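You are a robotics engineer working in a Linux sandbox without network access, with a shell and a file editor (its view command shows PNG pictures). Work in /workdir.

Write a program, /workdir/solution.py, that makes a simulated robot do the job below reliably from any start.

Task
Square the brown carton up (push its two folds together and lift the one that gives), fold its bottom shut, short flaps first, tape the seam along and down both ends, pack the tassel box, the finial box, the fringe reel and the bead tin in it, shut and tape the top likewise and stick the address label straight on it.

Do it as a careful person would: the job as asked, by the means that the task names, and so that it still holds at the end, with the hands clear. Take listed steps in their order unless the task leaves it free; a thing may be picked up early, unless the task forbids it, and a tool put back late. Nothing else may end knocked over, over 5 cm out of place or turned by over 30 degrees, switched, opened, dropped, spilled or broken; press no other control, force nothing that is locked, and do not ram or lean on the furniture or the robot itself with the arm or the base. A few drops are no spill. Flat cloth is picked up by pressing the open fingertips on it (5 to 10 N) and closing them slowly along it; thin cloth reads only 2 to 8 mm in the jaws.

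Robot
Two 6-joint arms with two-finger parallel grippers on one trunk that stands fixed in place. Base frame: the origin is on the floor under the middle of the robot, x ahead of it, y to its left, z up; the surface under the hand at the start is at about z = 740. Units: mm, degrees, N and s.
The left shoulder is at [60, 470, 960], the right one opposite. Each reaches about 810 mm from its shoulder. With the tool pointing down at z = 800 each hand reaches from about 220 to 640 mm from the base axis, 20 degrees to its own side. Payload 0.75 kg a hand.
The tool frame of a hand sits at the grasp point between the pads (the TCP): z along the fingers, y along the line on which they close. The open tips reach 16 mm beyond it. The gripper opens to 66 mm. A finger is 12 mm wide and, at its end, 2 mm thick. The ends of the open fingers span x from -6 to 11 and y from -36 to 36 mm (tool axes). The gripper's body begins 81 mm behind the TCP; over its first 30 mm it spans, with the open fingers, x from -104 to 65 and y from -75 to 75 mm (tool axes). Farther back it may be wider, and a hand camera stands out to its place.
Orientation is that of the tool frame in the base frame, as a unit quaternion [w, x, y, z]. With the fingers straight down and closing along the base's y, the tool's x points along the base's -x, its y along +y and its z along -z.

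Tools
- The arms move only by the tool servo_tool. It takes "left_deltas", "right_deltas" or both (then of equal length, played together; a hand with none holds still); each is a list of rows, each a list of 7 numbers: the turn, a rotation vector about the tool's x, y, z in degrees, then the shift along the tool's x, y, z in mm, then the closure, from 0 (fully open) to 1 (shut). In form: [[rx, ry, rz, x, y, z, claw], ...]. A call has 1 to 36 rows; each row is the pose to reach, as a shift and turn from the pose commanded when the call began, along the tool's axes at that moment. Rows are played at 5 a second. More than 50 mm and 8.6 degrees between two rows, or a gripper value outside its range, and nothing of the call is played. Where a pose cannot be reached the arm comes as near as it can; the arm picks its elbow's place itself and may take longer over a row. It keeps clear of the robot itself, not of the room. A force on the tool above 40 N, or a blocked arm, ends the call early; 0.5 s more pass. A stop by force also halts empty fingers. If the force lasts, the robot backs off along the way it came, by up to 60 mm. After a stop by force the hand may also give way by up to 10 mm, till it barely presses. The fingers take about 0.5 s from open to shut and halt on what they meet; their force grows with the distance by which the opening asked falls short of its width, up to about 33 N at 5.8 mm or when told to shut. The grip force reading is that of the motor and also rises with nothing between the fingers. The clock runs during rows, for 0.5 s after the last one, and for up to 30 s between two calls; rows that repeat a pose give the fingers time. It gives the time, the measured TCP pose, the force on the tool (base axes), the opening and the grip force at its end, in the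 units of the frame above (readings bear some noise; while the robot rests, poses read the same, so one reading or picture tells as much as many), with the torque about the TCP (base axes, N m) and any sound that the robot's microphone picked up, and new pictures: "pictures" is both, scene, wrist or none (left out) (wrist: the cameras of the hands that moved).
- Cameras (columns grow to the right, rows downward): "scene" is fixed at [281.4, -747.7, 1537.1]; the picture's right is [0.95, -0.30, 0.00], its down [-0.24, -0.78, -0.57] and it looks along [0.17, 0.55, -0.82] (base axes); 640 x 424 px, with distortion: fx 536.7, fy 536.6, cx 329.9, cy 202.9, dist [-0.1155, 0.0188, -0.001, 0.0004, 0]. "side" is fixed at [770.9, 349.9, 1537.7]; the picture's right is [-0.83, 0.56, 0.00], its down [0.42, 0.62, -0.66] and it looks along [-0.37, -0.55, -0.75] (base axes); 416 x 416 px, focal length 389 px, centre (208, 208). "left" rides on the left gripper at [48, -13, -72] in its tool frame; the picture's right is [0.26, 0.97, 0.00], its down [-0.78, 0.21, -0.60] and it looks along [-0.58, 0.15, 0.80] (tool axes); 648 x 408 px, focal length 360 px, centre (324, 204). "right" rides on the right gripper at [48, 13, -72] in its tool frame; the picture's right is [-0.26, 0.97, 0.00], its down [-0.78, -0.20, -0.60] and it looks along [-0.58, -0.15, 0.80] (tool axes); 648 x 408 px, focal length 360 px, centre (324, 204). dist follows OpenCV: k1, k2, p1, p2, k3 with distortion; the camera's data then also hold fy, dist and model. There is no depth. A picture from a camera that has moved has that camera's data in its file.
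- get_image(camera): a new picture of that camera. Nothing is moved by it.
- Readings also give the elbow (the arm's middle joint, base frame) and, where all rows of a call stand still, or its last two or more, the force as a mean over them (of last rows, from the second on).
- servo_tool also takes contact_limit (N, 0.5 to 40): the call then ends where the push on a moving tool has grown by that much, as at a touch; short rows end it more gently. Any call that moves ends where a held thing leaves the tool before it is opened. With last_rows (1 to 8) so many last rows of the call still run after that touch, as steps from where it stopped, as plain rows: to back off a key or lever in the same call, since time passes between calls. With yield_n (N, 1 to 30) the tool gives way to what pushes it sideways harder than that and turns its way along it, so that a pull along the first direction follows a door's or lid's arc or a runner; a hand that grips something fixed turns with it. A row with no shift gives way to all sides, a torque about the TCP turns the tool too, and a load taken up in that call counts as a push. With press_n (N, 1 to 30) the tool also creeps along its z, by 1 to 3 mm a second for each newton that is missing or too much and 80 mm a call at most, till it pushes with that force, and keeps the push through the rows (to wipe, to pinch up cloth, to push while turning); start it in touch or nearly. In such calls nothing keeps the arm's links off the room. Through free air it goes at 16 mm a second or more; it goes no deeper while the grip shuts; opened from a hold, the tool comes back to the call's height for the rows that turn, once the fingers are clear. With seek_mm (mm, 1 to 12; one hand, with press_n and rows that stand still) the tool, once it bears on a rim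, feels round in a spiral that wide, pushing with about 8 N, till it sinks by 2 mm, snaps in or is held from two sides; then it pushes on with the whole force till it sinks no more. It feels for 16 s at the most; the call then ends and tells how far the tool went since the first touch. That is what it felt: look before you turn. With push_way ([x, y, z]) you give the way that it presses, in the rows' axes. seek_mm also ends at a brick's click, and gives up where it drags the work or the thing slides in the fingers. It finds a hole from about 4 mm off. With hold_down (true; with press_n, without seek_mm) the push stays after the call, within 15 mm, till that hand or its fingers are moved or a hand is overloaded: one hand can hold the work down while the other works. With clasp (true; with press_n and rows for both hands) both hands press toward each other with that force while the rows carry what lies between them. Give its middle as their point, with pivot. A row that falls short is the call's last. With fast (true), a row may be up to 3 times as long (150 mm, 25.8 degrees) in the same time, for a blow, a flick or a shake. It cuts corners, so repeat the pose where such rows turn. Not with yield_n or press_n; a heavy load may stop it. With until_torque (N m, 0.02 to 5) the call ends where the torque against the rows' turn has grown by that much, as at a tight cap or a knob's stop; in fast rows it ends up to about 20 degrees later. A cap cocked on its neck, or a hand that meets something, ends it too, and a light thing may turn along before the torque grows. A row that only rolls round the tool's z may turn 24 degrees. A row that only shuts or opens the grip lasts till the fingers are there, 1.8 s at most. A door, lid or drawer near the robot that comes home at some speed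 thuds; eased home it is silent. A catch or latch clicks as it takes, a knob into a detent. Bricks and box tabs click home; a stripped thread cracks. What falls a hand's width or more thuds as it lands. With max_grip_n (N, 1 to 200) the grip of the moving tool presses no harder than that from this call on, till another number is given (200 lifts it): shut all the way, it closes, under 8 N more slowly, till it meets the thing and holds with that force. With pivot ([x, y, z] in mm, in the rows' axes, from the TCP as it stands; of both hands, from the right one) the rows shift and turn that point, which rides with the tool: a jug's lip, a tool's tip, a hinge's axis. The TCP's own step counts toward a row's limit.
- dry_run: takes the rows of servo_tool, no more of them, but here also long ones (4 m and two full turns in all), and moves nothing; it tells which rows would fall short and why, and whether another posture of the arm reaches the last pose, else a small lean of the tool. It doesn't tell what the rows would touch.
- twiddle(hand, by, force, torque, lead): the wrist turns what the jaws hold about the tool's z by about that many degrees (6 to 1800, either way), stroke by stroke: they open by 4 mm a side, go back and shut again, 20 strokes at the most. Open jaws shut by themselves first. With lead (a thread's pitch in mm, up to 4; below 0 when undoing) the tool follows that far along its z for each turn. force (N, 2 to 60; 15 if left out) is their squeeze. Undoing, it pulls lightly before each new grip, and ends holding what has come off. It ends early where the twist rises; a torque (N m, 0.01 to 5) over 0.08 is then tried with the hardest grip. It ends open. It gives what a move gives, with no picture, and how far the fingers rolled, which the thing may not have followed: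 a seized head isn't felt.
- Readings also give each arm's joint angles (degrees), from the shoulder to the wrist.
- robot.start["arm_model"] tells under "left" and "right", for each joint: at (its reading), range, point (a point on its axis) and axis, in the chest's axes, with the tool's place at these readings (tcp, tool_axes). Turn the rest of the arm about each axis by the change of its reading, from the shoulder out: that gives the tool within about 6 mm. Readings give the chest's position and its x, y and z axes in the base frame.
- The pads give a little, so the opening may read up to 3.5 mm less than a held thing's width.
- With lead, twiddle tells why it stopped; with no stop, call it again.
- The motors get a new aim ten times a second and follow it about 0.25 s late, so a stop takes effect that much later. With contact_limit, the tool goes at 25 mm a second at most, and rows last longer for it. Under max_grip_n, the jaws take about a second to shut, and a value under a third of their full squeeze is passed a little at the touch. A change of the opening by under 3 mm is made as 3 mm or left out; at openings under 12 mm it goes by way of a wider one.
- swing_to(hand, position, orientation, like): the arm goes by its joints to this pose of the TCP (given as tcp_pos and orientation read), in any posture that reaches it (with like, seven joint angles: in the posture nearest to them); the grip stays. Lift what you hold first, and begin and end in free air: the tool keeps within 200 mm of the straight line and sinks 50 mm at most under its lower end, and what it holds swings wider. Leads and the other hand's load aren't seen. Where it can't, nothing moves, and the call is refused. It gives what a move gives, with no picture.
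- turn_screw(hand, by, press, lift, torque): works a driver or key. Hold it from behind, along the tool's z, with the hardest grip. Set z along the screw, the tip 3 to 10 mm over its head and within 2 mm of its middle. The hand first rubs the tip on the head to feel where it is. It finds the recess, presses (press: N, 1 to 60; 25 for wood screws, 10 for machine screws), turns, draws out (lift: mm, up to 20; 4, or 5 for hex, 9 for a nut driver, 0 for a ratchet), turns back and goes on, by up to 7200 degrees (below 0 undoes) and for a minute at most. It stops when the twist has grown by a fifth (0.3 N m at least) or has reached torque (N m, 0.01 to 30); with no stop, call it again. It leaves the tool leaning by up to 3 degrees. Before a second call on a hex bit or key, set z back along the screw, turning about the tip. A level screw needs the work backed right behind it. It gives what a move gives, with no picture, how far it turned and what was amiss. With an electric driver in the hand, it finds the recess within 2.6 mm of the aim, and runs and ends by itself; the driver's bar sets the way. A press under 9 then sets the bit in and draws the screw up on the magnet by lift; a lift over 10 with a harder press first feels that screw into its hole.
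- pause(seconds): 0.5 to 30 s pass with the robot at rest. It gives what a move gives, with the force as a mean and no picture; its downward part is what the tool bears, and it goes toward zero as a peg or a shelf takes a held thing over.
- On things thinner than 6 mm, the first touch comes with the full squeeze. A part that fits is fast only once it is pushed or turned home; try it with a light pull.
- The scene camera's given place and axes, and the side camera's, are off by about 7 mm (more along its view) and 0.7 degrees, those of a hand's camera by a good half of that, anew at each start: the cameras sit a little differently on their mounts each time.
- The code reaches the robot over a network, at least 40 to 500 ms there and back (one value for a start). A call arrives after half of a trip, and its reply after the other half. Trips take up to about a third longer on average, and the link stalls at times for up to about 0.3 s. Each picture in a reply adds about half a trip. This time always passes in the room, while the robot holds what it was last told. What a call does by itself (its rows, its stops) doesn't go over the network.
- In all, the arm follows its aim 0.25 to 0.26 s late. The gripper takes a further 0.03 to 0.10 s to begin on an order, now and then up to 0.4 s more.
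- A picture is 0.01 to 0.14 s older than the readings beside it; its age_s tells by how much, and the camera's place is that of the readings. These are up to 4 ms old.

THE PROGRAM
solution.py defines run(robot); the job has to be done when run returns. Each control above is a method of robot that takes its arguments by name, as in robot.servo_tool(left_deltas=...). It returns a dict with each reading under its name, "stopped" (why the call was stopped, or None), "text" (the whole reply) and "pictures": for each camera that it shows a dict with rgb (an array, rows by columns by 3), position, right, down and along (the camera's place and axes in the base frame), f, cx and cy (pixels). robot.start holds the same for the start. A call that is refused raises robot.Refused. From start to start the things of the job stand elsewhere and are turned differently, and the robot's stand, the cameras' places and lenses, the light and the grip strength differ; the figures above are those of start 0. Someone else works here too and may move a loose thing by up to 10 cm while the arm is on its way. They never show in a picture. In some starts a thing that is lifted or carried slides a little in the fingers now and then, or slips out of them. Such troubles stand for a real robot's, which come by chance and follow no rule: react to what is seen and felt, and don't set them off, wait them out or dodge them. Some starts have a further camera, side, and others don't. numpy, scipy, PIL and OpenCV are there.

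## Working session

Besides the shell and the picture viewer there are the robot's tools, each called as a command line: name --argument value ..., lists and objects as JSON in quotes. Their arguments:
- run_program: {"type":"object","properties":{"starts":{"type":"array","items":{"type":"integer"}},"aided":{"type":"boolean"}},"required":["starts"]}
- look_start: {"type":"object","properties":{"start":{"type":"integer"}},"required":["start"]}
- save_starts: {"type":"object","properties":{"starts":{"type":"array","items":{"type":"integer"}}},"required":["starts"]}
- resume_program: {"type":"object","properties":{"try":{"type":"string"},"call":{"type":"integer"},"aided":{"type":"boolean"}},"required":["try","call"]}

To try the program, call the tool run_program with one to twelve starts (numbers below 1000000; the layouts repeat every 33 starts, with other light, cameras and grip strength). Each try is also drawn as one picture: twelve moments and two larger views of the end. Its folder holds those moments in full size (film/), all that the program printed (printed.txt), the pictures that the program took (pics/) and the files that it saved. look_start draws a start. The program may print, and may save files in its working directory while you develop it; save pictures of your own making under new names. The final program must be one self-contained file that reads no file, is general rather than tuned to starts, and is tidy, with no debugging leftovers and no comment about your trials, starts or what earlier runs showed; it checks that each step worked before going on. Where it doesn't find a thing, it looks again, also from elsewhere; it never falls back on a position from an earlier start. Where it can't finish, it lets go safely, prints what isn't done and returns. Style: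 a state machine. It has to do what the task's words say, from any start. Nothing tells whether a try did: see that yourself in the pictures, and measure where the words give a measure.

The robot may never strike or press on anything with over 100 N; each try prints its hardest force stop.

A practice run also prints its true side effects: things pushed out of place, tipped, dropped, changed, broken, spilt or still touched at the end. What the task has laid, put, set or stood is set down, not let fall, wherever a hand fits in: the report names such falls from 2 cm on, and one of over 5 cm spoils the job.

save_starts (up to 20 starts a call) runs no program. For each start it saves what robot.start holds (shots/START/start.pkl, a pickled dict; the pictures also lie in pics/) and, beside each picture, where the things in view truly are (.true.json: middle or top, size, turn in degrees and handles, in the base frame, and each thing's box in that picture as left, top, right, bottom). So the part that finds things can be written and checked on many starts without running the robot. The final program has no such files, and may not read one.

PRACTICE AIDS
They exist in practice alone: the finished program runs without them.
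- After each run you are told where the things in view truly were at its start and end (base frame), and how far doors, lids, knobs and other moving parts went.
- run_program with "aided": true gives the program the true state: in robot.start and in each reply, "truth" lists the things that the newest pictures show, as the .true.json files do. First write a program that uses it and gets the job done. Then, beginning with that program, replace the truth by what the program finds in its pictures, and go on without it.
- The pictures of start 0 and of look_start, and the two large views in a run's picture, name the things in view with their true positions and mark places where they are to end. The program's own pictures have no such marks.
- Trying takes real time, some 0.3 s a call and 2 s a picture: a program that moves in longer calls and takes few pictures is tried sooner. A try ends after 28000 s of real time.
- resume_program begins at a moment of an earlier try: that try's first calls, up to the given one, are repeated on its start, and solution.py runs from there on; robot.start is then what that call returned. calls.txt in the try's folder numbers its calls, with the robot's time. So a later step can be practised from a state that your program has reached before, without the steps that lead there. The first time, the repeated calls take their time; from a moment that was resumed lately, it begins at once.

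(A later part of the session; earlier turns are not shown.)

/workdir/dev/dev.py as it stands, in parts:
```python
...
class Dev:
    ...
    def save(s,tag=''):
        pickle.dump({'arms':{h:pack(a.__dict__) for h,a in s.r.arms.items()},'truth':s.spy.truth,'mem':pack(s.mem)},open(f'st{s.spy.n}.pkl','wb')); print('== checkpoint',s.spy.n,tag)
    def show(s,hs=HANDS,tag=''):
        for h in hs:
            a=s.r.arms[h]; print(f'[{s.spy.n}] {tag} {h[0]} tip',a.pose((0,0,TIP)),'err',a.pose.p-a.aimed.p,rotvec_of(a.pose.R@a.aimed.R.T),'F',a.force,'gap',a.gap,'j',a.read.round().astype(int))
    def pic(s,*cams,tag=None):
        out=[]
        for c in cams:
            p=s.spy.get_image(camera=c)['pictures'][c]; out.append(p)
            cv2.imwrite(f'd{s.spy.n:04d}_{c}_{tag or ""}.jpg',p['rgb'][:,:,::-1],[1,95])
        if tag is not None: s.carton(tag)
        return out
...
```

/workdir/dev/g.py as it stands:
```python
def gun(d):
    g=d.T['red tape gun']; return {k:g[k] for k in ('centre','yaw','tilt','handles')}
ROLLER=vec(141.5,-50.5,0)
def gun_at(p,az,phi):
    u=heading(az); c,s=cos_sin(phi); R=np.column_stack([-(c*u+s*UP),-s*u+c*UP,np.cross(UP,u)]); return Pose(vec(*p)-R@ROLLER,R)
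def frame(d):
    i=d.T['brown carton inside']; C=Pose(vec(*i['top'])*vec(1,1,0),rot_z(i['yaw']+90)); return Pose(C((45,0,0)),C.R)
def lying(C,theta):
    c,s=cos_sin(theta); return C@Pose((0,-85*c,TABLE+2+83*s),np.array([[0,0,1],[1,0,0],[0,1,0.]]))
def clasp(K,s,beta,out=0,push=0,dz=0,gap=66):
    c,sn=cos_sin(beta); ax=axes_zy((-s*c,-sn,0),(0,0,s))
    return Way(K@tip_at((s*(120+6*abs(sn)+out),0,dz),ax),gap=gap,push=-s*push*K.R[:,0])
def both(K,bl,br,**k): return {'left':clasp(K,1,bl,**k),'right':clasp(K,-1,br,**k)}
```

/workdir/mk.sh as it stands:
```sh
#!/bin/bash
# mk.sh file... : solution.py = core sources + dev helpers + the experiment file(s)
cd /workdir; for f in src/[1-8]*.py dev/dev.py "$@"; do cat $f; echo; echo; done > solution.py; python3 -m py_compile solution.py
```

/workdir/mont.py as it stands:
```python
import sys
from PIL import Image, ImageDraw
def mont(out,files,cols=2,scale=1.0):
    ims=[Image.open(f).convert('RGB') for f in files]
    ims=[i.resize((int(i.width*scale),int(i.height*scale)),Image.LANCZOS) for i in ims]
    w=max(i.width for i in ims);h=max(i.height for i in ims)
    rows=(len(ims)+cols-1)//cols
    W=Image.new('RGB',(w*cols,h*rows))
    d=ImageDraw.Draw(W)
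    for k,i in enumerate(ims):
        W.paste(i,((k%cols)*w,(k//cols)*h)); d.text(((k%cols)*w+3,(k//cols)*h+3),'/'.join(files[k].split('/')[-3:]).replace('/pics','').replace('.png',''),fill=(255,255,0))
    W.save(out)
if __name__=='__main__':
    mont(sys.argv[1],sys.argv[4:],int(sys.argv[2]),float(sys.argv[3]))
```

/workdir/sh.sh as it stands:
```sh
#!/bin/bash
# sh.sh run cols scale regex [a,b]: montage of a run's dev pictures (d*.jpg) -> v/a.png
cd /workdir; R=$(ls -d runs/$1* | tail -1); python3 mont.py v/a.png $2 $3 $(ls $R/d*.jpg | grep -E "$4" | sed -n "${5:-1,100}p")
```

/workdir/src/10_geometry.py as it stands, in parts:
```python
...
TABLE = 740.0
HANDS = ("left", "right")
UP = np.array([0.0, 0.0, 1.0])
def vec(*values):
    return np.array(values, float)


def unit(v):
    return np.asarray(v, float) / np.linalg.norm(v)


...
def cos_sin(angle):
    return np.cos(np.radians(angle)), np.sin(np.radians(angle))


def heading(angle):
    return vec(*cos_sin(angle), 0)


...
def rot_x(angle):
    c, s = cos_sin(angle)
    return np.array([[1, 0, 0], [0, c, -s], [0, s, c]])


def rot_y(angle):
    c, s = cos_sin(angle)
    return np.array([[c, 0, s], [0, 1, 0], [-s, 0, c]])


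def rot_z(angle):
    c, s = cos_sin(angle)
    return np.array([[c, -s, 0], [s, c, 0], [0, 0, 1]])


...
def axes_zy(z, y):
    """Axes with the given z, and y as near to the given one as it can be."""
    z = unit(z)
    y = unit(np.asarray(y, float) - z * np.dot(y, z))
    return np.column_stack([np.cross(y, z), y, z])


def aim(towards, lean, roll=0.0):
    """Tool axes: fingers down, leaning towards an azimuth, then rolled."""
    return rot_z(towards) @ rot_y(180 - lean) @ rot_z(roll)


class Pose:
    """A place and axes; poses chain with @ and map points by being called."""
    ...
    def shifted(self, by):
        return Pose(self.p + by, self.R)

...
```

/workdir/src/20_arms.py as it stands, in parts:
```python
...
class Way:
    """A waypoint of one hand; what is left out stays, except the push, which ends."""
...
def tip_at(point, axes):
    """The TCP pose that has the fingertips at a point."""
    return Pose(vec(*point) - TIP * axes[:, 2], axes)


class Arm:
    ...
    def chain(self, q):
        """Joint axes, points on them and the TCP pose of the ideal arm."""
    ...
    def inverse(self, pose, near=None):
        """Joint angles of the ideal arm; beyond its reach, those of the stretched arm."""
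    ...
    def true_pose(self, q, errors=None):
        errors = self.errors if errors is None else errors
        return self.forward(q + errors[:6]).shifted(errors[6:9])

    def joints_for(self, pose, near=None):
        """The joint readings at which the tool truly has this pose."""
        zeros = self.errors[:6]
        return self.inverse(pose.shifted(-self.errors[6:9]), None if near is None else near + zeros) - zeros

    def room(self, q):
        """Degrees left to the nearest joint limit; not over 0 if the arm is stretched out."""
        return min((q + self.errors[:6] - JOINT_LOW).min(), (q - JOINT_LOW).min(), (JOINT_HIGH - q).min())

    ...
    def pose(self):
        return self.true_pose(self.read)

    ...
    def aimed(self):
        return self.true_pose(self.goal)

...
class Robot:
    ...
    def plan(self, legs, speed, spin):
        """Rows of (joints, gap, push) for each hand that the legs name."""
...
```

View /workdir/v/a.png

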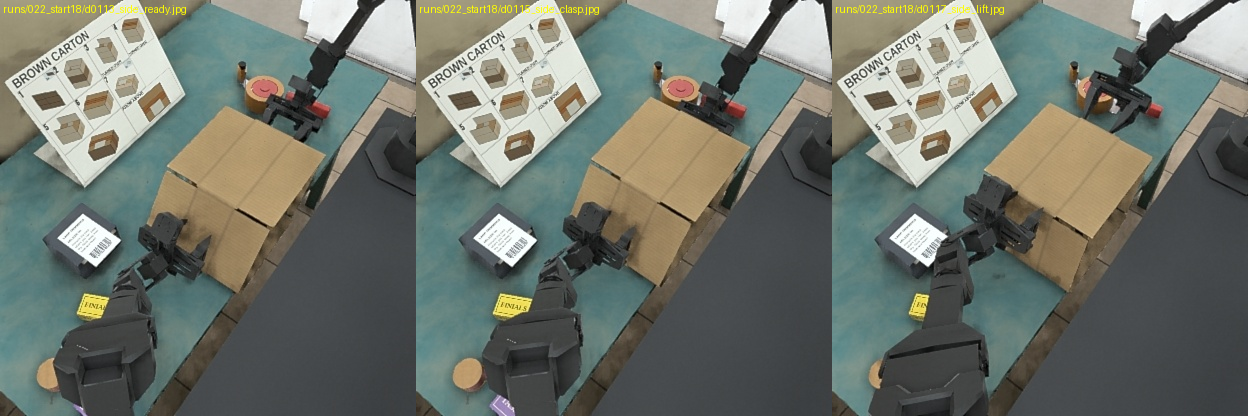

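```bash
cd /workdir && cat > dev/col.py <<'EOF'
# ---------------------------------------------------------------- offline clearance model
def _box(lo,hi,step=10):
    ax=[np.linspace(a,b,max(2,int(np.ceil((b-a)/step))+1)) for a,b in zip(lo,hi)]
    g=np.stack(np.meshgrid(*ax,indexing='ij'),-1); m=np.zeros(g.shape[:3],bool); m[[0,-1]]=1; m[:,[0,-1]]=1; m[:,:,[0,-1]]=1
    return g[m]
_BODY={'rail':_box((-22,-75,-111),(22,75,-81)),'d405':_box((-104,-24,-135),(-25,24,-81)),'cam':_box((22,-35,-105),(65,35,-62)),'motor':_box((-25,-30,-200),(30,30,-111))}
def hand_points(gap):
    P=dict(_BODY); f=[]
    for z in np.linspace(16,-81,14):
        t=(16-z)/97
        for s in (1,-1):
            for x in np.linspace(-6-14*t,6+14*t,3):
                for y in (gap/2,gap/2+2+20*t): f.append((x,s*y,z))
    f=np.array(f); P['tip']=f[f[:,2]>10]; P['finger']=f[f[:,2]<=10]
    return P
def arm_points(arm,q):
    ax,pts,tool=arm.chain(q+arm.errors[:6]); out=[]
    for a,b in ((pts[1],pts[2]),(pts[2],pts[3])):
        d=unit(b-a); R=axes_zy(d,ax[1])
        for t in np.linspace(0,1,16):
            for an in range(0,360,45): out.append(a+t*(b-a)+30*R@heading(an)+arm.errors[6:9])
    return np.array(out)
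def carton_plates(K,theta=90,fl=None):
    "K: origin walls' centre, ex->left wall, ey->back, ez->top; fl: flap angles inward"
    fl=fl or {}; c,s=cos_sin(theta); w=vec(-c,s,0)*166.5; e=vec(236.5,0,0); out={}
    for n,mid,along,L in (('f',-w/2,vec(1,0,0),240),('r',-e/2,-unit(w),170),('b',w/2,vec(-1,0,0),240),('l',e/2,unit(w),170)):
        inn=np.cross(UP,along); R=np.column_stack([along,inn,UP])
        out[n+'w']=(K@Pose(mid,R),vec(L/2,1.75,50.5))
        for t,sg in (('t',1),('b',-1)):
            a=fl.get(n+t,0); Rf=R@rot_x(-sg*a)
            out[n+t]=(K@Pose(mid+sg*50.5*UP+sg*42.5*Rf[:,2],Rf),vec(L/2-3,1.75,42.5))
    return out
def box_dist(P,pose,half):
    d=np.abs(pose.inverse()(P))-half
    return np.linalg.norm(np.maximum(d,0),axis=1)+np.minimum(d.max(1),0)
class FakeLink:
    class Refused(Exception): pass
    start={}
    def __getattr__(s,k): return lambda **kw:{'stopped':None,'text':'','pictures':{kw.get('camera'):{'rgb':np.zeros((4,4,3),np.uint8)}}}
def offline(d,limit=12):
    "turns a Dev into a dry one; d.obst() gives {name:(pose,half)}"
    r=d.r; d.dry=True; d.frames=[]; d.extra={}
    def obst():
        o={'table':(Pose((500,0,640)),vec(2000,2000,100)),'platform':(Pose((0,0,783)),vec(215,700,50))}; o.update(d.extra)
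        if d.mem.get('K') is not None and not d.mem.get('held'): o.update(carton_plates(d.mem['K'],d.mem.get('th',90),d.mem.get('fl')))
        return o
    def move(*legs,speed=150.,spin=35.,may_stop=False,**kw):
        arms,rows=r.plan(legs,speed,spin); worst={}; O=obst(); room={}
        for i,row in enumerate(rows):
            for a in arms: a.goal,a.gap_goal,a.push=row[a.name]; a.read=a.goal; a.gap=a.gap_goal; room[a.name[0]]=min(room.get(a.name[0],99),round(a.room(a.goal)))
            cl={}
            for a in r.arms.values():
                T=a.aimed; cl[a.name]={k:T(v) for k,v in hand_points(a.gap_goal).items()}; cl[a.name]['arm']=arm_points(a,a.goal)
                for k,v in getattr(a,'carry',{}).items(): cl[a.name][k]=T(v)
                for k,P in cl[a.name].items():
                    for n,(p,h) in O.items():
                        if a in arms:
                            x=box_dist(P,p,h).min(); key=f'{a.name[0]}.{k}/{n}'
                            if x<(limit if k not in('tip','finger') else 2) and x<worst.get(key,(99,))[0]: worst[key]=(round(x),i)
            from scipy.spatial import cKDTree
            for k,P in cl['left'].items():
                tr=cKDTree(P)
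                for k2,Q in cl['right'].items():
                    x=tr.query(Q,distance_upper_bound=30)[0].min()
                    if x<worst.get(f'l.{k}/r.{k2}',(20,))[0]: worst[f'l.{k}/r.{k2}']=(round(x),i)
        d.spy.n+=(len(rows)+35)//36
        print(f'~{d.spy.n} rows {len(rows)} room {room}',' '.join(f'{k}:{v[0]}@{v[1]}' for k,v in sorted(worst.items(),key=lambda kv:kv[1])[:9]))
        d.frames.append(({a.name:(a,a.goal,a.gap_goal) for a in r.arms.values()},O))
        return {'stopped':None}
    def swing(a,q): move({a.name:Way(q)})
    r.move=move; r.swing=swing
    d.pic=lambda *a,**k:None; d.save=lambda *a,**k:None; d.show=lambda hs=HANDS,tag='':print('   j',*[r.arms[h].goal.round().astype(int) for h in hs])
def draw(frames,out='/workdir/v/a.png',centre=(400,-50,900),scale=0.62):
    views=[np.array([[0,-1,0],[-1,0,0.]]),np.array([[0,-1,0],[0,0,-1.]]),np.array([[1,0,0],[0,0,-1.]])]; cols=[]
    for arms,O in frames:
        col=[]
        for V in views:
            im=np.full((330,400,3),255,np.uint8); pr=lambda P:((np.asarray(P)-centre)@V.T*scale+(200,165)).round().astype(int)
            for n,(p,h) in O.items():
                C=pr(p(np.array([[i,j,k] for i in(-1,1) for j in(-1,1) for k in(-1,1)])*h))
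                for i in range(8):
                    for b in(1,2,4):
                        if not i&b: cv2.line(im,tuple(map(int,C[i])),tuple(map(int,C[i|b])),(30,110,170) if len(n)==2 else (150,150,150),1)
            for h,(a,q,gap) in arms.items():
                T=a.true_pose(q); c=(200,0,0) if h=='left' else (0,0,200)
                for P in [T(v) for v in [*hand_points(gap).values(),*getattr(a,'carry',{}).values()]]+[arm_points(a,q)]:
                    for u,v in pr(P):
                        if 0<=u<400 and 0<=v<330: im[v,u]=c
            cv2.rectangle(im,(0,0),(399,329),(0,0,0)); col.append(im)
        cols.append(np.hstack(col))
    cv2.imwrite(out,np.vstack(cols))
EOF
cat > dry.py <<'EOF'
# dry.py files... : runs the experiment offline with the clearance model
import sys,glob,os
src=''.join(open(f).read()+'\n' for f in sorted(glob.glob('/workdir/src/[1-8]*.py'))+['/workdir/dev/dev.py','/workdir/dev/col.py']+[a for a in sys.argv[1:] if a.endswith('.py')])
open('/tmp/dry_src.py','w').write(src); exec(compile(src,'/tmp/dry_src.py','exec'))
_init=Dev.__init__
def init(s,*a,**k):
    global D
    _init(s,*a,**k); offline(s); D=s
Dev.__init__=init
try: run(FakeLink())
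except Trouble as e: print('TROUBLE',e)
idx=[int(a) for a in sys.argv[1:] if not a.endswith('.py')]
if idx: draw([D.frames[i] for i in idx])
EOF
cat > /tmp/t.py <<'EOF'
def run(robot):
    d=Dev(robot,state=(15,111)); r=d.r; L,R=r.left,r.right
    K=lying(Pose((361,-154,0),rot_z(-1)),74); d.mem.update(K=K,th=74)
    print(L.aimed.p,R.aimed.p); d.show()
    up=both(K.shifted(vec(0,0,90)),20,20,out=50)
    r.move({h:Way(r.arms[h].joints_for(up[h].pose),gap=66) for h in HANDS}); r.move(both(K,20,20,out=25)); d.show()
EOF
python3 dry.py dev/g.py /tmp/t.py 1
```

```text
[273.5 187.2 916.6] [ 362.  -249.7  993.8]
   j [ 37  -6 135  55  36   0] [ 36   2 101   2  74  37]
~112 rows 22 room {'l': 41, 'r': 27} r.finger/rw:-2@9 r.finger/bw:-2@9 r.tip/rw:-2@14 r.tip/bw:0@7
~113 rows 4 room {'l': 27, 'r': 11} 
   j [ 43  43 100 -64 -48  34] [ -11   32  132   74   72 -163]
```

View /workdir/v/a.png

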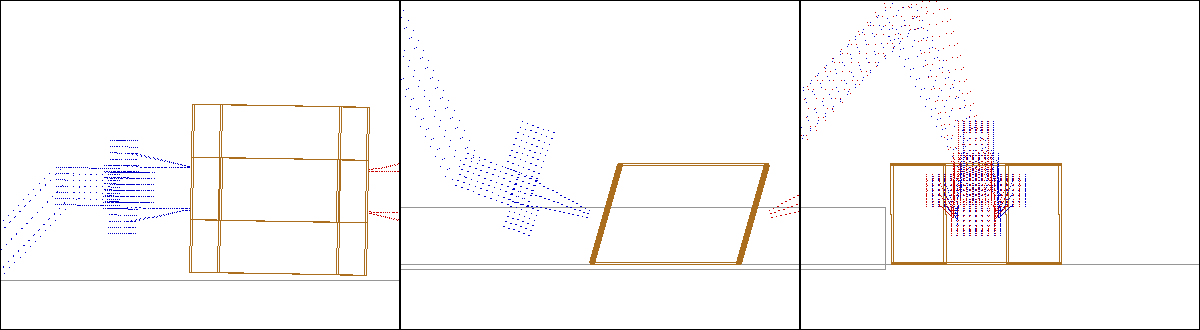

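```bash
cd /workdir
cat > dev/e2.py <<'EOF'
def run(robot):
    d=Dev(robot,state=(15,111)); r=d.r; L,R=r.left,r.right
    K=lying(Pose((361,-154,0),rot_z(-1)),74); d.mem.update(K=K,th=74)
    up=both(K.shifted(vec(0,0,170)),20,20,out=50)
    r.move({h:Way(r.arms[h].joints_for(up[h].pose),gap=66) for h in HANDS},both(K,20,20,out=25)); d.pic('side',tag='ready'); d.save()
    r.move(both(K,20,20),both(K,20,20,push=5),speed=40); d.show(); d.pic('side',tag='clasp'); d.mem['held']=1
    K1=K.shifted(vec(20,70,95))
    r.move(both(K1,20,20,push=5),speed=80); d.show(); d.pic('side',tag='lift'); d.save()
    def Kt(t): return Pose(K1.p+t*vec(15,0,0),rot_y(90*t)@K.R)
    r.move(*[both(Kt(t),20-20*t,20-20*t,push=5) for t in np.linspace(0,1,7)[1:]],spin=30); d.show(); d.pic('side','scene',tag='turned'); d.save()
    K2=Pose((*Kt(1).p[:2],TABLE+136),Kt(1).R)
    r.move(both(K2,0,0,push=5),speed=40); d.show(); d.pic('side',tag='down'); d.mem.update(K=K2,held=0)
    r.move(both(K2,0,0,out=30),speed=40); d.pic('side','scene',tag='off'); d.save()
EOF
python3 dry.py dev/g.py dev/e2.py; ./mk.sh dev/g.py dev/e2.py
```

```text
~112 rows 28 room {'l': 27, 'r': 11} 
~113 rows 5 room {'l': 25, 'r': 11} r.tip/rw:-2@3 l.tip/lw:1@3
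   j [ 46  45  95 -64 -46  36] [  -6   32  132   79   71 -163]
~114 rows 8 room {'l': 27, 'r': 13} 
   j [ 37  28 105 -78 -49  48] [   8   15  129   84   68 -142]
~115 rows 18 room {'l': 30, 'r': 37} 
   j [ 35  40 104 -58 -70 119] [  5  30 125  93  86 -64]
~116 rows 6 room {'l': 24, 'r': 33} 
   j [ 35  46 102 -57 -72 115] [  5  37 123  93  86 -70]
~117 rows 4 room {'l': 24, 'r': 33} 
```

resume_program --try "015_start18" --call 111 --aided true

```text
start 18: the program ran to its end; ended at 269 s after 14 calls; force stops 0; side effects: none; picture: runs/023_start18/film.png
truly, at the start (base frame, mm): brown carton middle [435.0, -115.0, 742.0], turned -90.0 degrees; tassel box middle [305.0, 103.0, 755.0], turned 164.0 degrees; brown carton inside top [390.0, -115.0, 828.0], turned -90.0 degrees; finial box middle [437.0, 223.0, 757.0], turned -154.0 degrees; fringe reel middle [431.0, 52.0, 759.0], turned 13.0 degrees; bead tin middle [343.0, 252.0, 757.0], turned -142.0 degrees; address label middle [540.0, 130.0, 815.0], turned -90.0 degrees; brown carton front bottom flap middle [341.0, -115.0, 742.0], turned to 0.0 degrees (shut 90.0, open 0.0); brown carton left wall middle [435.0, -80.0, 749.0], turned to 2.0 degrees (shut 90.0, open 0.0); brown carton left bottom flap middle [345.0, -80.0, 749.0], turned to 0.0 degrees (shut 90.0, open 0.0); brown carton back wall middle [435.0, -285.0, 752.0], turned to 178.0 degrees (shut 90.0, open 0.0); brown carton back bottom flap middle [341.0, -285.0, 752.0], turned to 0.0 degrees (shut 90.0, open 0.0); brown carton left top flap middle [525.0, -80.0, 749.0], turned to 0.0 degrees (shut 90.0, open 0.0); brown carton front top flap middle [529.0, -115.0, 742.0], turned to 0.0 degrees (shut 90.0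, open 0.0); brown carton back top flap middle [529.0, -285.0, 752.0], turned to 0.0 degrees (shut 90.0, open 0.0); label feeder middle [566.0, 130.0, 777.0], turned -90.0 degrees
truly, at the end (base frame, mm): brown carton middle [375.0, -67.0, 742.0], turned -83.0 degrees; tassel box middle [300.0, 361.0, 755.0], turned -180.0 degrees; brown carton inside top [331.0, -72.0, 828.0], turned -83.0 degrees; finial box middle [437.0, 223.0, 757.0], turned -154.0 degrees; fringe reel middle [416.0, 369.0, 759.0], turned 60.0 degrees; bead tin middle [343.0, 252.0, 757.0], turned -142.0 degrees; address label middle [540.0, 130.0, 815.0], turned -90.0 degrees; brown carton left wall middle [365.0, 25.0, 824.0], turned to 70.1 degrees (shut 90.0, open 0.0); brown carton right wall middle [393.0, -216.0, 823.0], turned to 70.1 degrees (shut 90.0, open 0.0); brown carton left top flap middle [454.0, 35.0, 824.0], turned to 0.4 degrees (shut 90.0, open 0.0); brown carton right bottom flap middle [303.0, -226.0, 823.0], turned to 0.3 degrees (shut 90.0, open 0.0); brown carton right top flap middle [482.0, -206.0, 823.0], turned to 0.2 degrees (shut 90.0, open 0.0); brown carton left bottom flap middle [276.0, 15.0, 824.0], turned to 0.2 degrees (shut 90.0, open 0.0); brown carton back wall middle [382.0, -124.0, 905.0], turned to 109.9 degrees (shut 90.0, open 0.0); brown carton back bottom flap middle [289.0, -135.0, 905.0], turned to 0.0 degrees (shut 90.0, open 0.0); brown carton back top flap middle [475.0, -113.0, 905.0], turned to 0.0 degrees (shut 90.0, open 0.0)
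truly, parts that move: brown carton front bottom flap turns from 90 (shut) to 0 (open) degrees: 0 at the start, 0 to 0.1 on the way, 0.1 at the end; brown carton left wall turns from 90 (shut) to 0 (open) degrees: 2 at the start, 2 to 74.4 on the way, 70.1 at the end; brown carton left bottom flap turns from 90 (shut) to 0 (open) degrees: 0 at the start, 0 to 0.2 on the way, 0.2 at the end; brown carton back wall turns from 90 (shut) to 0 (open) degrees: 178 at the start, 105.6 to 178 on the way, 109.9 at the end; brown carton back bottom flap turns from 90 (shut) to 0 (open) degrees: 0 at the start, 0 to 0 on the way, 0 at the end; brown carton left top flap turns from 90 (shut) to 0 (open) degrees: 0 at the start, 0 to 0.5 on the way, 0.4 at the end; brown carton front top flap turns from 90 (shut) to 0 (open) degrees: 0 at the start, 0 to 0.3 on the way, 0.3 at the end; brown carton back top flap turns from 90 (shut) to 0 (open) degrees: 0 at the start, 0 to 0 on the way, 0 at the end
[113] ready F [361.0, -154.0, 742.0] -91.0 0 in [316.0, -153.0, 828.0] -91.0 bb=0 bt=0 bw=106 fb=0 ft=0 lb=0 lt=-0 lw=74 rb=0 rt=0 rw=74
== checkpoint 113 
[114]  l tip [363.3 -55.8 824. ] err [ 0.6 -0.4  2.1] [-0.4 -0.1  0.1] F [-5.8  9.7  5.4] gap 63.6 j [ 46  45  95 -64 -46  36]
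[114]  r tip [ 356.8 -299.7  820.2] err [-1.6 -0.2 -1.6] [ 0.1  0.2 -0.1] F [ 4.6 -3.9 -5.8] gap 66.0 j [  -6   32  133   79   71 -164]
[115] clasp F [360.0, -153.0, 749.0] -91.0 4 in [316.0, -153.0, 828.0] -91.0 bb=0 bw=112 fb=0 ft=0 lb=0 lt=-0 lw=68 rb=0 rt=0 rw=68
[116]  l tip [381.5  13.1 914.6] err [-1.2 -1.5 -2.2] [-0.   0.3 -0. ] F [ 7.6 -6.1 -5. ] gap 63.6 j [ 37  29 105 -78 -49  48]
[116]  r tip [ 377.6 -230.   915.9] err [-0.8 -0.5 -1. ] [ 0.2  0.2 -0. ] F [-1.2 -2.4 -6.1] gap 66.0 j [   7   16  129   84   68 -142]
[117] lift F [365.0, -64.0, 752.0] -91.0 5 in [321.0, -56.0, 839.0] -91.0 bb=0 bt=0 bw=110 lb=0 lt=-0 lw=70 rb=0 rt=0 rw=70
== checkpoint 117 
[118]  l tip [412.7  23.1 920.3] err [16.6 10.5  5.4] [-0.7 -0.7  1.8] F [10.4  1.8 -3.4] gap 65.6 j [ 33  40 103 -58 -70 119]
[118]  r tip [ 397.5 -230.7  918.7] err [ 1.7 -3.3 -0.2] [ 0.3 -0.4 -0.6] F [ 2.5 -5.2  1.3] gap 66.0 j [  5  30 125  93  86 -64]
[120] turned F [378.0, -65.0, 769.0] -82.0 13 in [331.0, -52.0, 853.0] -82.0 bb=0 bt=0 bw=119 lb=0 lt=0 lw=61 rb=0 rt=0 rw=61
== checkpoint 120 
[121]  l tip [418.7  22.2 905.7] err [22.5  9.5 30.7] [-3.9 -2.1  2.5] F [-4.3 14.2 19.4] gap 63.4 j [ 33  44 101 -55 -74 115]
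[121]  r tip [ 404.3 -241.2  879.5] err [  8.  -13.8   1.4] [ 0.3 -0.2 -2.4] F [ -6.4 -13.5   5.5] gap 66.0 j [  3  37 123  94  86 -70]
[122] down F [375.0, -67.0, 752.0] -84.0 5 in [337.0, -66.0, 842.0] -84.0 bb=0 bt=0 bw=112 lb=0 lt=0 lw=68 rb=0 rt=0 rw=68
[125] off F [375.0, -67.0, 742.0] -83.0 0 in [331.0, -72.0, 828.0] -83.0 bb=0 bt=0 bw=110 lb=0 lt=0 lw=70 rb=0 rt=0 rw=70
== checkpoint 125
```

```bash
cd /workdir && ./sh.sh 023 3 0.9 'side'
```

```text
(no output)
```

View /workdir/v/a.png

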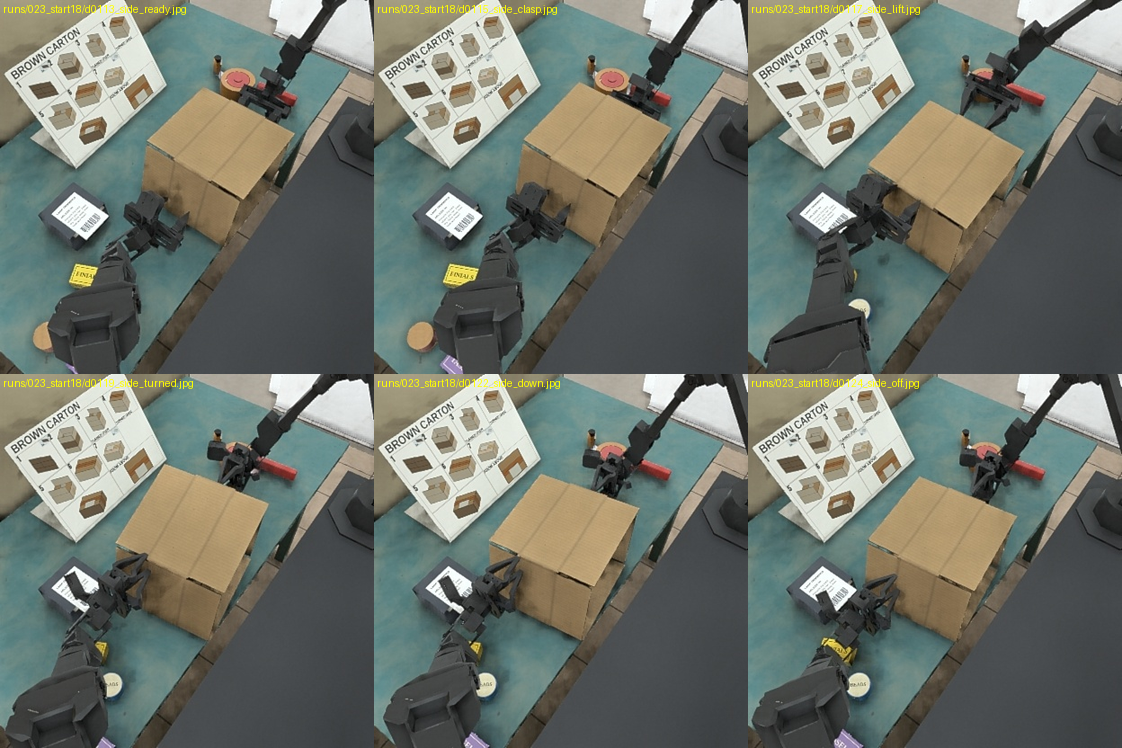

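```bash
cd /workdir
cat > dev/e2.py <<'EOF'
def cl(K,s,beta=0,out=0,push=0,dy=0,dz=0,flip=1,gap=66):
    c,sn=cos_sin(beta); ax=axes_zy((-s*c,0,sn),(0,s*flip,0))
    return Way(K@tip_at((s*(120+6*abs(sn)+out),dy,dz),ax),gap=gap,push=-s*push*K.R[:,0])
def two(K,**k): return {'left':cl(K,1,**k),'right':cl(K,-1,**k)}
def run(robot):
    d=Dev(robot,state=(23,113)); r=d.r; L,R=r.left,r.right
    K=lying(Pose((361,-154,0),rot_z(-1)),74); d.mem.update(K=K,th=74)
    o=dict(dy=12,beta=15,flip=-1)
    r.move(both(K.shifted(vec(0,0,30)),20,20,out=35),two(K,out=30,**o)); d.pic('side',tag='ready'); d.save()
    r.move(two(K,**o),two(K,push=14,**o),speed=40); d.show(); d.pic('side',tag='clasp'); d.mem['held']=1
    K1=K.shifted(vec(20,70,95))
    r.move(two(K1,push=14,**o),speed=80); d.show(); d.pic('side',tag='lift'); d.save()
    def Kt(t): return Pose(K1.p+t*vec(15,0,0),rot_y(90*t)@K.R)
    r.move(*[two(Kt(t),push=14,**o) for t in np.linspace(0,1,7)[1:]],spin=30); d.show(); d.pic('side','scene',tag='turned'); d.save()
    K2=Pose((*Kt(1).p[:2],TABLE+136),Kt(1).R)
    r.move(two(K2,push=14,**o),speed=40); d.show(); d.pic('side',tag='down'); d.mem.update(K=K2,held=0,th=90)
    r.move(two(K2,out=30,**o),speed=40); d.pic('side','scene',tag='off'); d.save()
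EOF
python3 dry.py dev/g.py dev/e2.py; sed -i 's/flip=-1/flip=1/' dev/e2.py;  python3 dry.py dev/g.py dev/e2.py
```

```text
~114 rows 16 room {'l': 21, 'r': 14} 
~115 rows 5 room {'l': 19, 'r': 25} r.tip/rw:-1@2 l.tip/lw:-1@3 r.finger/rw:-1@4 l.finger/lw:0@4
   j [ 51  51 102 -26 -65 100] [ -8  45 139  96  89 -93]
~116 rows 8 room {'l': 21, 'r': 28} 
   j [ 42  32 116 -37 -63 108] [  8  23 141 112  82 -74]
TROUBLE the left arm cannot reach [399.  30. 925.]
TROUBLE the right arm cannot reach [ 357. -348.  852.]
```

```bash
cd /workdir && sed -i 's/axes_zy((-s\*c,0,sn),(0,s\*flip,0))/axes_zy((-s*c,0,sn),(0,flip,0))/' dev/e2.py;  python3 dry.py dev/g.py dev/e2.py 4; ./mk.sh dev/g.py dev/e2.py
```

```text
~114 rows 16 room {'l': 21, 'r': 14} l.d405/platform:9@14
~115 rows 5 room {'l': 19, 'r': 25} r.tip/rw:-1@2 l.tip/lw:-1@3 r.finger/rw:-1@4 l.finger/lw:0@4 l.d405/platform:10@2
   j [ 51  51 102 -26 -65 -80] [ -8  45 139  96  89 -93]
~116 rows 8 room {'l': 21, 'r': 28} 
   j [ 42  32 116 -37 -63 -72] [  8  23 141 112  82 -74]
~117 rows 18 room {'l': 37, 'r': 37} 
   j [ 35  33 102 -73 -54  43] [  6  21 122  84  72  39]
~118 rows 6 room {'l': 31, 'r': 42} 
   j [ 35  39 101 -69 -56  37] [  6  28 122  86  72  32]
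~119 rows 4 room {'l': 32, 'r': 42} 
```

resume_program --try "023_start18" --call 113 --aided true

```text
start 18: the program ran to its end; ended at 274 s after 14 calls; force stops 0; side effects: none; picture: runs/024_start18/film.png
truly, at the start (base frame, mm): brown carton middle [435.0, -115.0, 742.0], turned -90.0 degrees; tassel box middle [305.0, 103.0, 755.0], turned 164.0 degrees; brown carton inside top [390.0, -115.0, 828.0], turned -90.0 degrees; finial box middle [437.0, 223.0, 757.0], turned -154.0 degrees; fringe reel middle [431.0, 52.0, 759.0], turned 13.0 degrees; bead tin middle [343.0, 252.0, 757.0], turned -142.0 degrees; address label middle [540.0, 130.0, 815.0], turned -90.0 degrees; brown carton front bottom flap middle [341.0, -115.0, 742.0], turned to 0.0 degrees (shut 90.0, open 0.0); brown carton left wall middle [435.0, -80.0, 749.0], turned to 2.0 degrees (shut 90.0, open 0.0); brown carton left bottom flap middle [345.0, -80.0, 749.0], turned to 0.0 degrees (shut 90.0, open 0.0); brown carton back wall middle [435.0, -285.0, 752.0], turned to 178.0 degrees (shut 90.0, open 0.0); brown carton back bottom flap middle [341.0, -285.0, 752.0], turned to 0.0 degrees (shut 90.0, open 0.0); brown carton left top flap middle [525.0, -80.0, 749.0], turned to 0.0 degrees (shut 90.0, open 0.0); brown carton front top flap middle [529.0, -115.0, 742.0], turned to 0.0 degrees (shut 90.0, open 0.0); brown carton back top flap middle [529.0, -285.0, 752.0], turned to 0.0 degrees (shut 90.0, open 0.0); label feeder middle [566.0, 130.0, 777.0], turned -90.0 degrees
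truly, at the end (base frame, mm): brown carton middle [314.0, -106.0, 876.0], turned -90.0 degrees; tassel box middle [300.0, 361.0, 755.0], turned -180.0 degrees; brown carton inside top [401.0, -105.0, 921.0], turned -90.0 degrees; finial box middle [437.0, 223.0, 757.0], turned -154.0 degrees; fringe reel middle [416.0, 369.0, 759.0], turned 60.0 degrees; bead tin middle [343.0, 252.0, 757.0], turned -142.0 degrees; address label middle [540.0, 130.0, 815.0], turned -90.0 degrees; brown carton left wall middle [400.0, 15.0, 876.0], turned to 88.7 degrees (shut 90.0, open 0.0); brown carton right wall middle [402.0, -229.0, 876.0], turned to 88.7 degrees (shut 90.0, open 0.0); brown carton right bottom flap middle [402.0, -229.0, 966.0], turned to 0.3 degrees (shut 90.0, open 0.0); brown carton left top flap middle [400.0, 15.0, 787.0], turned to -0.0 degrees (shut 90.0, open 0.0); brown carton left bottom flap middle [400.0, 15.0, 966.0], turned to 0.2 degrees (shut 90.0, open 0.0); brown carton right top flap middle [402.0, -229.0, 787.0], turned to 0.0 degrees (shut 90.0, open 0.0); brown carton back wall middle [488.0, -108.0, 876.0], turned to 91.3 degrees (shut 90.0, open 0.0); label feeder middle [566.0, 130.0, 777.0], turned -90.0 degrees; brown carton back bottom flap middle [488.0, -108.0, 970.0], turned to 0.0 degrees (shut 90.0, open 0.0)
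truly, parts that move: brown carton front bottom flap turns from 90 (shut) to 0 (open) degrees: 0 at the start, 0 to 0.1 on the way, 0.1 at the end; brown carton left wall turns from 90 (shut) to 0 (open) degrees: 2 at the start, 2 to 89.6 on the way, 88.7 at the end; brown carton left bottom flap turns from 90 (shut) to 0 (open) degrees: 0 at the start, 0 to 0.2 on the way, 0.2 at the end; brown carton back wall turns from 90 (shut) to 0 (open) degrees: 178 at the start, 90.4 to 178 on the way, 91.3 at the end; brown carton back bottom flap turns from 90 (shut) to 0 (open) degrees: 0 at the start, 0 to 0 on the way, 0 at the end; brown carton left top flap turns from 90 (shut) to 0 (open) degrees: 0 at the start, 0 to 0 on the way, -0 at the end; brown carton front top flap turns from 90 (shut) to 0 (open) degrees: 0 at the start, 0 to 0.3 on the way, 0.3 at the end; brown carton back top flap turns from 90 (shut) to 0 (open) degrees: 0 at the start, 0 to 0.5 on the way, 0.5 at the end
[115] ready F [361.0, -154.0, 742.0] -91.0 0 in [316.0, -153.0, 828.0] -91.0 bb=0 bt=0 bw=106 fb=0 ft=0 lb=0 lt=-0 lw=74 rb=0 rt=0 rw=74
== checkpoint 115 
[116]  l tip [371.3 -50.9 836. ] err [8.3 5.  2.2] [-0.3 -0.1  1. ] F [-6.9 19.5  8.7] gap 65.6 j [ 50  51 102 -25 -65 -80]
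[116]  r tip [ 358.7 -301.3  834.2] err [ 0.1 -2.3  0.3] [ 0.3 -0.1 -0.4] F [  3.3 -10.5   3.5] gap 66.0 j [ -9  45 139  96  89 -93]
[117] clasp F [363.0, -174.0, 742.0] -93.0 0 in [316.0, -153.0, 828.0] -91.0 bb=0 bt=0 bw=90 fb=0 lb=0 lt=-0 lw=90 rb=0 rt=0 rw=90
[118]  l tip [387.2  16.9 925.4] err [ 4.3  2.7 -3.3] [0.2 0.2 0.6] F [ 6.3  1.8 -8.9] gap 65.6 j [ 41  32 116 -37 -63 -72]
[118]  r tip [ 381.8 -233.9  928.9] err [ 3.2 -4.9  0. ] [ 0.2  0.1 -0.7] F [ -2.9 -10.3  -6.6] gap 66.0 j [  7  23 141 112  82 -74]
[119] lift F [382.0, -107.0, 834.0] -91.0 1 in [338.0, -105.0, 920.0] -91.0 bb=0 bt=0 bw=91 fb=0 lb=0 lt=-0 lw=89 rb=0 rt=0 rw=89
== checkpoint 119 
[120]  l tip [408.8  17.5 911.5] err [ 1.2  3.3 -3.1] [ 0.2 -0.1  0.2] F [-9.7 15.2  1.8] gap 66.0 j [ 34  33 102 -73 -54  43]
[120]  r tip [ 411.1 -233.5  919.4] err [ 3.3 -4.6  0.4] [ 0.3  0.1 -0.7] F [-7.9 -9.1  3.1] gap 66.0 j [  5  22 122  84  73  39]
[122] turned F [316.0, -107.0, 916.0] -89.0 91 in [403.0, -104.0, 960.0] -89.0 bb=0 bt=0 bw=91 lb=0 lt=-0 lw=89 rb=0 rt=0 rw=89
== checkpoint 122 
[123]  l tip [409.4  16.5 875.7] err [1.9 2.4 1.8] [-0.3 -0.1 -0.2] F [-8.6 16.2  5.8] gap 66.0 j [ 34  39 101 -70 -57  37]
[123]  r tip [ 412.7 -233.8  880.5] err [ 4.8 -4.9  2.2] [ 0.6 -0.3 -0.9] F [ -5.6 -11.5   4.3] gap 66.0 j [  5  28 122  86  72  31]
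[124] down F [317.0, -107.0, 878.0] -89.0 90 in [404.0, -105.0, 922.0] -89.0 bb=0 bt=0 bw=92 lb=0 lt=-0 lw=88 rb=0 rt=0 rw=88
[127] off F [314.0, -106.0, 876.0] -90.0 90 in [401.0, -105.0, 921.0] -90.0 bb=0 bw=91 lb=0 lt=-0 lw=89 rb=0 rt=0 rw=89
== checkpoint 127
```

```bash
cd /workdir && ./sh.sh 024 3 0.9 'side'
```

```text
(no output)
```

View /workdir/v/a.png

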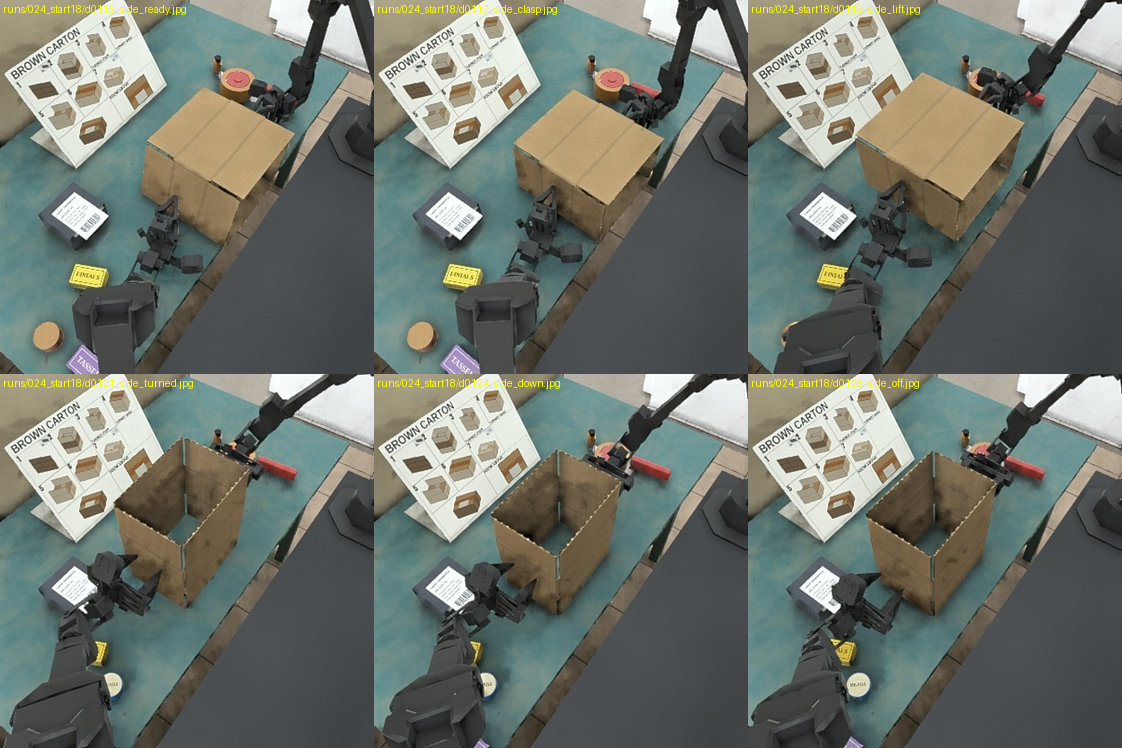

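```bash
cd /workdir
sed -i 's/w=vec(-c,s,0)\*166.5; e=vec(236.5,0,0)/w=vec(-c,s,0)*173.5; e=vec(243.5,0,0)/' dev/col.py
python3 - <<'EOF'
s=open('/workdir/dev/col.py').read()
s=s.replace("out[n+t]=(K@Pose(mid+sg*50.5*UP+sg*42.5*Rf[:,2],Rf)","out[n+t]=(K@Pose(mid+sg*(51 if L>200 else 47)*UP+sg*42.5*Rf[:,2],Rf)")
open('/workdir/dev/col.py','w').write(s)
g=open('/workdir/dev/g.py').read()
g=g[:g.index('def clasp(')]+'''def cl(K,s,beta=0,out=0,push=0,dy=0,dz=0,flip=1,gap=66):
    c,sn=cos_sin(beta); ax=axes_zy((-s*c,0,sn),(0,flip,0))
    return Way(K@tip_at((s*(123.5+6*abs(sn)+out),dy,dz),ax),gap=gap,push=-s*push*K.R[:,0])
def two(K,**k): return {'left':cl(K,1,**k),'right':cl(K,-1,**k)}
def fold_tip(S,az,a,r=55,lean=35,roll=0,off=0,side=0,gap=None,push=0):
    "S: frame at the middle of the opening (z=long hinge level), x along seam; az: inward direction of the flap in S"
    n=heading(az); short=az%180==0; h=-n*(120 if short else 85)+(-4*UP if short else 0); c,s=cos_sin(a); o=-c*n+s*UP
    return Way(S@tip_at(h+r*(s*n+c*UP)+(3.5+off)*o+side*np.cross(UP,n),aim(az,lean,roll)),gap=gap,push=-push*S.R@o)
'''
open('/workdir/dev/g.py','w').write(g)
EOF
cat > dev/e2.py <<'EOF'
def run(robot):
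    d=Dev(robot,state=(24,127)); r=d.r; L,R=r.left,r.right
    S=Pose((401,-106,927),rot_z(90)); d.mem.update(K=Pose((401,-106,876),d.mem['K'].R),S=S)
    def sh(a,**k): return {'left':fold_tip(S,180,a,**k),'right':fold_tip(S,0,a,**k)}
    r.move(sh(0,off=40),sh(0,off=8)); d.pic('side',tag='ready'); d.save(); d.mem['held']=1
    a0=0
    for a1 in (45,90,125):
        r.move(*[sh(a,off=3) for a in np.linspace(a0,a1,int((a1-a0)/15)+1)],speed=50); d.show(); d.pic('side',tag=f'at{a1}')
        r.move(*[sh(a,off=3) for a in np.linspace(a1,0,int(a1/15)+1)],sh(0,off=10),speed=80); d.pic('side',tag=f'off{a1}'); d.save()
EOF
python3 dry.py dev/g.py dev/e2.py; ./mk.sh dev/g.py dev/e2.py
```

```text
~128 rows 28 room {'l': 25, 'r': 42} l.tip/lb:1@27
~129 rows 7 room {'l': 23, 'r': 64} 
   j [  46   31   68 -151  -56  125] [ 25   6 106  37  56 -82]
~130 rows 5 room {'l': 23, 'r': 64} 
~131 rows 13 room {'l': 23, 'r': 60} 
   j [  48   35   67 -150  -52  125] [ 28  10 107  39  50 -84]
~132 rows 8 room {'l': 23, 'r': 60} 
~133 rows 17 room {'l': 23, 'r': 57} 
   j [  48   36   71 -148  -48  121] [ 27  13 111  43  46 -90]
~134 rows 10 room {'l': 23, 'r': 57} 
```

resume_program --try "024_start18" --call 127 --aided true

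```text
start 18: the program ran to its end; ended at 297 s after 14 calls; force stops 0; side effects: none; picture: runs/025_start18/film.png
truly, at the start (base frame, mm): brown carton middle [435.0, -115.0, 742.0], turned -90.0 degrees; tassel box middle [305.0, 103.0, 755.0], turned 164.0 degrees; brown carton inside top [390.0, -115.0, 828.0], turned -90.0 degrees; finial box middle [437.0, 223.0, 757.0], turned -154.0 degrees; fringe reel middle [431.0, 52.0, 759.0], turned 13.0 degrees; bead tin middle [343.0, 252.0, 757.0], turned -142.0 degrees; address label middle [540.0, 130.0, 815.0], turned -90.0 degrees; brown carton front bottom flap middle [341.0, -115.0, 742.0], turned to 0.0 degrees (shut 90.0, open 0.0); brown carton left wall middle [435.0, -80.0, 749.0], turned to 2.0 degrees (shut 90.0, open 0.0); brown carton left bottom flap middle [345.0, -80.0, 749.0], turned to 0.0 degrees (shut 90.0, open 0.0); brown carton back wall middle [435.0, -285.0, 752.0], turned to 178.0 degrees (shut 90.0, open 0.0); brown carton back bottom flap middle [341.0, -285.0, 752.0], turned to 0.0 degrees (shut 90.0, open 0.0); brown carton left top flap middle [525.0, -80.0, 749.0], turned to 0.0 degrees (shut 90.0, open 0.0); brown carton front top flap middle [529.0, -115.0, 742.0], turned to 0.0 degrees (shut 90.0, open 0.0); brown carton back top flap middle [529.0, -285.0, 752.0], turned to 0.0 degrees (shut 90.0, open 0.0); label feeder middle [566.0, 130.0, 777.0], turned -90.0 degrees
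truly, at the end (base frame, mm): brown carton middle [307.0, -111.0, 876.0], turned -86.0 degrees; tassel box middle [300.0, 361.0, 755.0], turned -180.0 degrees; brown carton inside top [393.0, -105.0, 921.0], turned -86.0 degrees; finial box middle [437.0, 223.0, 757.0], turned -154.0 degrees; fringe reel middle [416.0, 369.0, 759.0], turned 60.0 degrees; bead tin middle [343.0, 252.0, 757.0], turned -142.0 degrees; address label middle [540.0, 130.0, 815.0], turned -90.0 degrees; brown carton left bottom flap middle [386.0, -19.0, 952.0], turned to 47.7 degrees (shut 90.0, open 0.0); brown carton right bottom flap middle [401.0, -191.0, 943.0], turned to 63.4 degrees (shut 90.0, open 0.0); brown carton left wall middle [385.0, 13.0, 876.0], turned to 87.9 degrees (shut 90.0, open 0.0); brown carton right wall middle [402.0, -230.0, 876.0], turned to 87.9 degrees (shut 90.0, open 0.0); brown carton back bottom flap middle [481.0, -105.0, 970.0], turned to -1.4 degrees (shut 90.0, open 0.0); brown carton front bottom flap middle [306.0, -111.0, 970.0], turned to -1.5 degrees (shut 90.0, open 0.0); brown carton back wall middle [480.0, -105.0, 876.0], turned to 92.1 degrees (shut 90.0, open 0.0); brown carton left top flap middle [385.0, 13.0, 787.0], turned to -0.0 degrees (shut 90.0, open 0.0); brown carton right top flap middle [402.0, -230.0, 787.0], turned to 0.0 degrees (shut 90.0, open 0.0)
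truly, parts that move: brown carton front bottom flap turns from 90 (shut) to 0 (open) degrees: 0 at the start, -1.5 to 0.1 on the way, -1.5 at the end; brown carton left wall turns from 90 (shut) to 0 (open) degrees: 2 at the start, 2 to 89.6 on the way, 87.9 at the end; brown carton left bottom flap turns from 90 (shut) to 0 (open) degrees: 0 at the start, 0 to 90.2 on the way, 47.7 at the end; brown carton back wall turns from 90 (shut) to 0 (open) degrees: 178 at the start, 90.4 to 178 on the way, 92.1 at the end; brown carton back bottom flap turns from 90 (shut) to 0 (open) degrees: 0 at the start, -1.5 to 0 on the way, -1.4 at the end; brown carton left top flap turns from 90 (shut) to 0 (open) degrees: 0 at the start, 0 to 0 on the way, -0 at the end; brown carton front top flap turns from 90 (shut) to 0 (open) degrees: 0 at the start, 0 to 0.3 on the way, 0.3 at the end; brown carton back top flap turns from 90 (shut) to 0 (open) degrees: 0 at the start, 0 to 0.5 on the way, 0.5 at the end
[129] ready F [314.0, -106.0, 876.0] -90.0 90 in [401.0, -105.0, 921.0] -90.0 bb=0 bw=91 fb=0 lb=0 lt=-0 lw=89 rb=0 rt=0 rw=89
== checkpoint 129 
[130]  l tip [414.5  -9.2 968.5] err [13.2 11.   2.1] [ 0.2 -0.4  1.3] F [-8.1 15.9  0.1] gap 66.0 j [  45   30   68 -151  -57  125]
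[130]  r tip [ 406.9 -201.2  965.3] err [ 5.8 -9.4 -1.1] [-0.6 -0.1 -0.7] F [-7.5 -9.5  0.9] gap 66.0 j [ 24   6 106  36  57 -82]
[131] at45 F [315.0, -106.0, 876.0] -89.0 90 in [401.0, -104.0, 921.0] -89.0 bb=0 bw=91 fb=0 lb=34 lt=-0 lw=89 rb=37 rt=0 rw=89
[133] off45 F [309.0, -106.0, 876.0] -87.0 90 in [396.0, -102.0, 921.0] -87.0 bb=0 bw=93 fb=0 lb=14 lt=-0 lw=87 rb=16 rt=0 rw=87
== checkpoint 133 
[134]  l tip [411.6 -33.6 937. ] err [10.4  7.5  7.4] [-0.5 -0.3  1. ] F [-0.4  6.1  6.2] gap 66.0 j [  47   35   66 -150  -53  125]
[134]  r tip [ 407.1 -177.   933.2] err [ 5.9 -6.   3.7] [-0.  -0.5 -0.8] F [ 2.7 -3.7  9. ] gap 66.0 j [ 27  10 107  39  50 -84]
[135] at90 F [312.0, -106.0, 876.0] -87.0 90 in [399.0, -102.0, 921.0] -87.0 bb=-2 bw=92 fb=-2 lb=84 lt=-0 lw=88 rb=88 rt=0 rw=88
[137] off90 F [305.0, -107.0, 876.0] -86.0 90 in [392.0, -101.0, 921.0] -86.0 bb=-2 bw=94 fb=-2 lb=42 lt=-0 lw=86 rb=44 rt=0 rw=86
== checkpoint 137 
[138]  l tip [413.6 -41.4 933.6] err [11.9 -5.8 36.2] [-3.7 -3.5 -0. ] F [ 7.2 -7.2 20.7] gap 66.0 j [  47   34   70 -147  -47  120]
[138]  r tip [ 400.7 -171.4  901.3] err [-0.3  5.7  4.5] [ 0.6 -0.5  0.7] F [1.9 3.6 6.3] gap 66.0 j [ 28  13 110  43  46 -90]
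[139] at125 F [313.0, -111.0, 876.0] -87.0 90 in [400.0, -106.0, 921.0] -87.0 bb=-0 bw=91 fb=-2 lb=90 lt=-0 lw=89 rb=121 rt=0 rw=89
[141] off125 F [307.0, -111.0, 876.0] -86.0 90 in [393.0, -105.0, 921.0] -86.0 bb=-1 bw=92 fb=-2 lb=48 lt=-0 lw=88 rb=63 rt=0 rw=88
== checkpoint 141
```

```bash
cd /workdir && ./sh.sh 025 4 0.7 'side'
```

```text
(no output)
```

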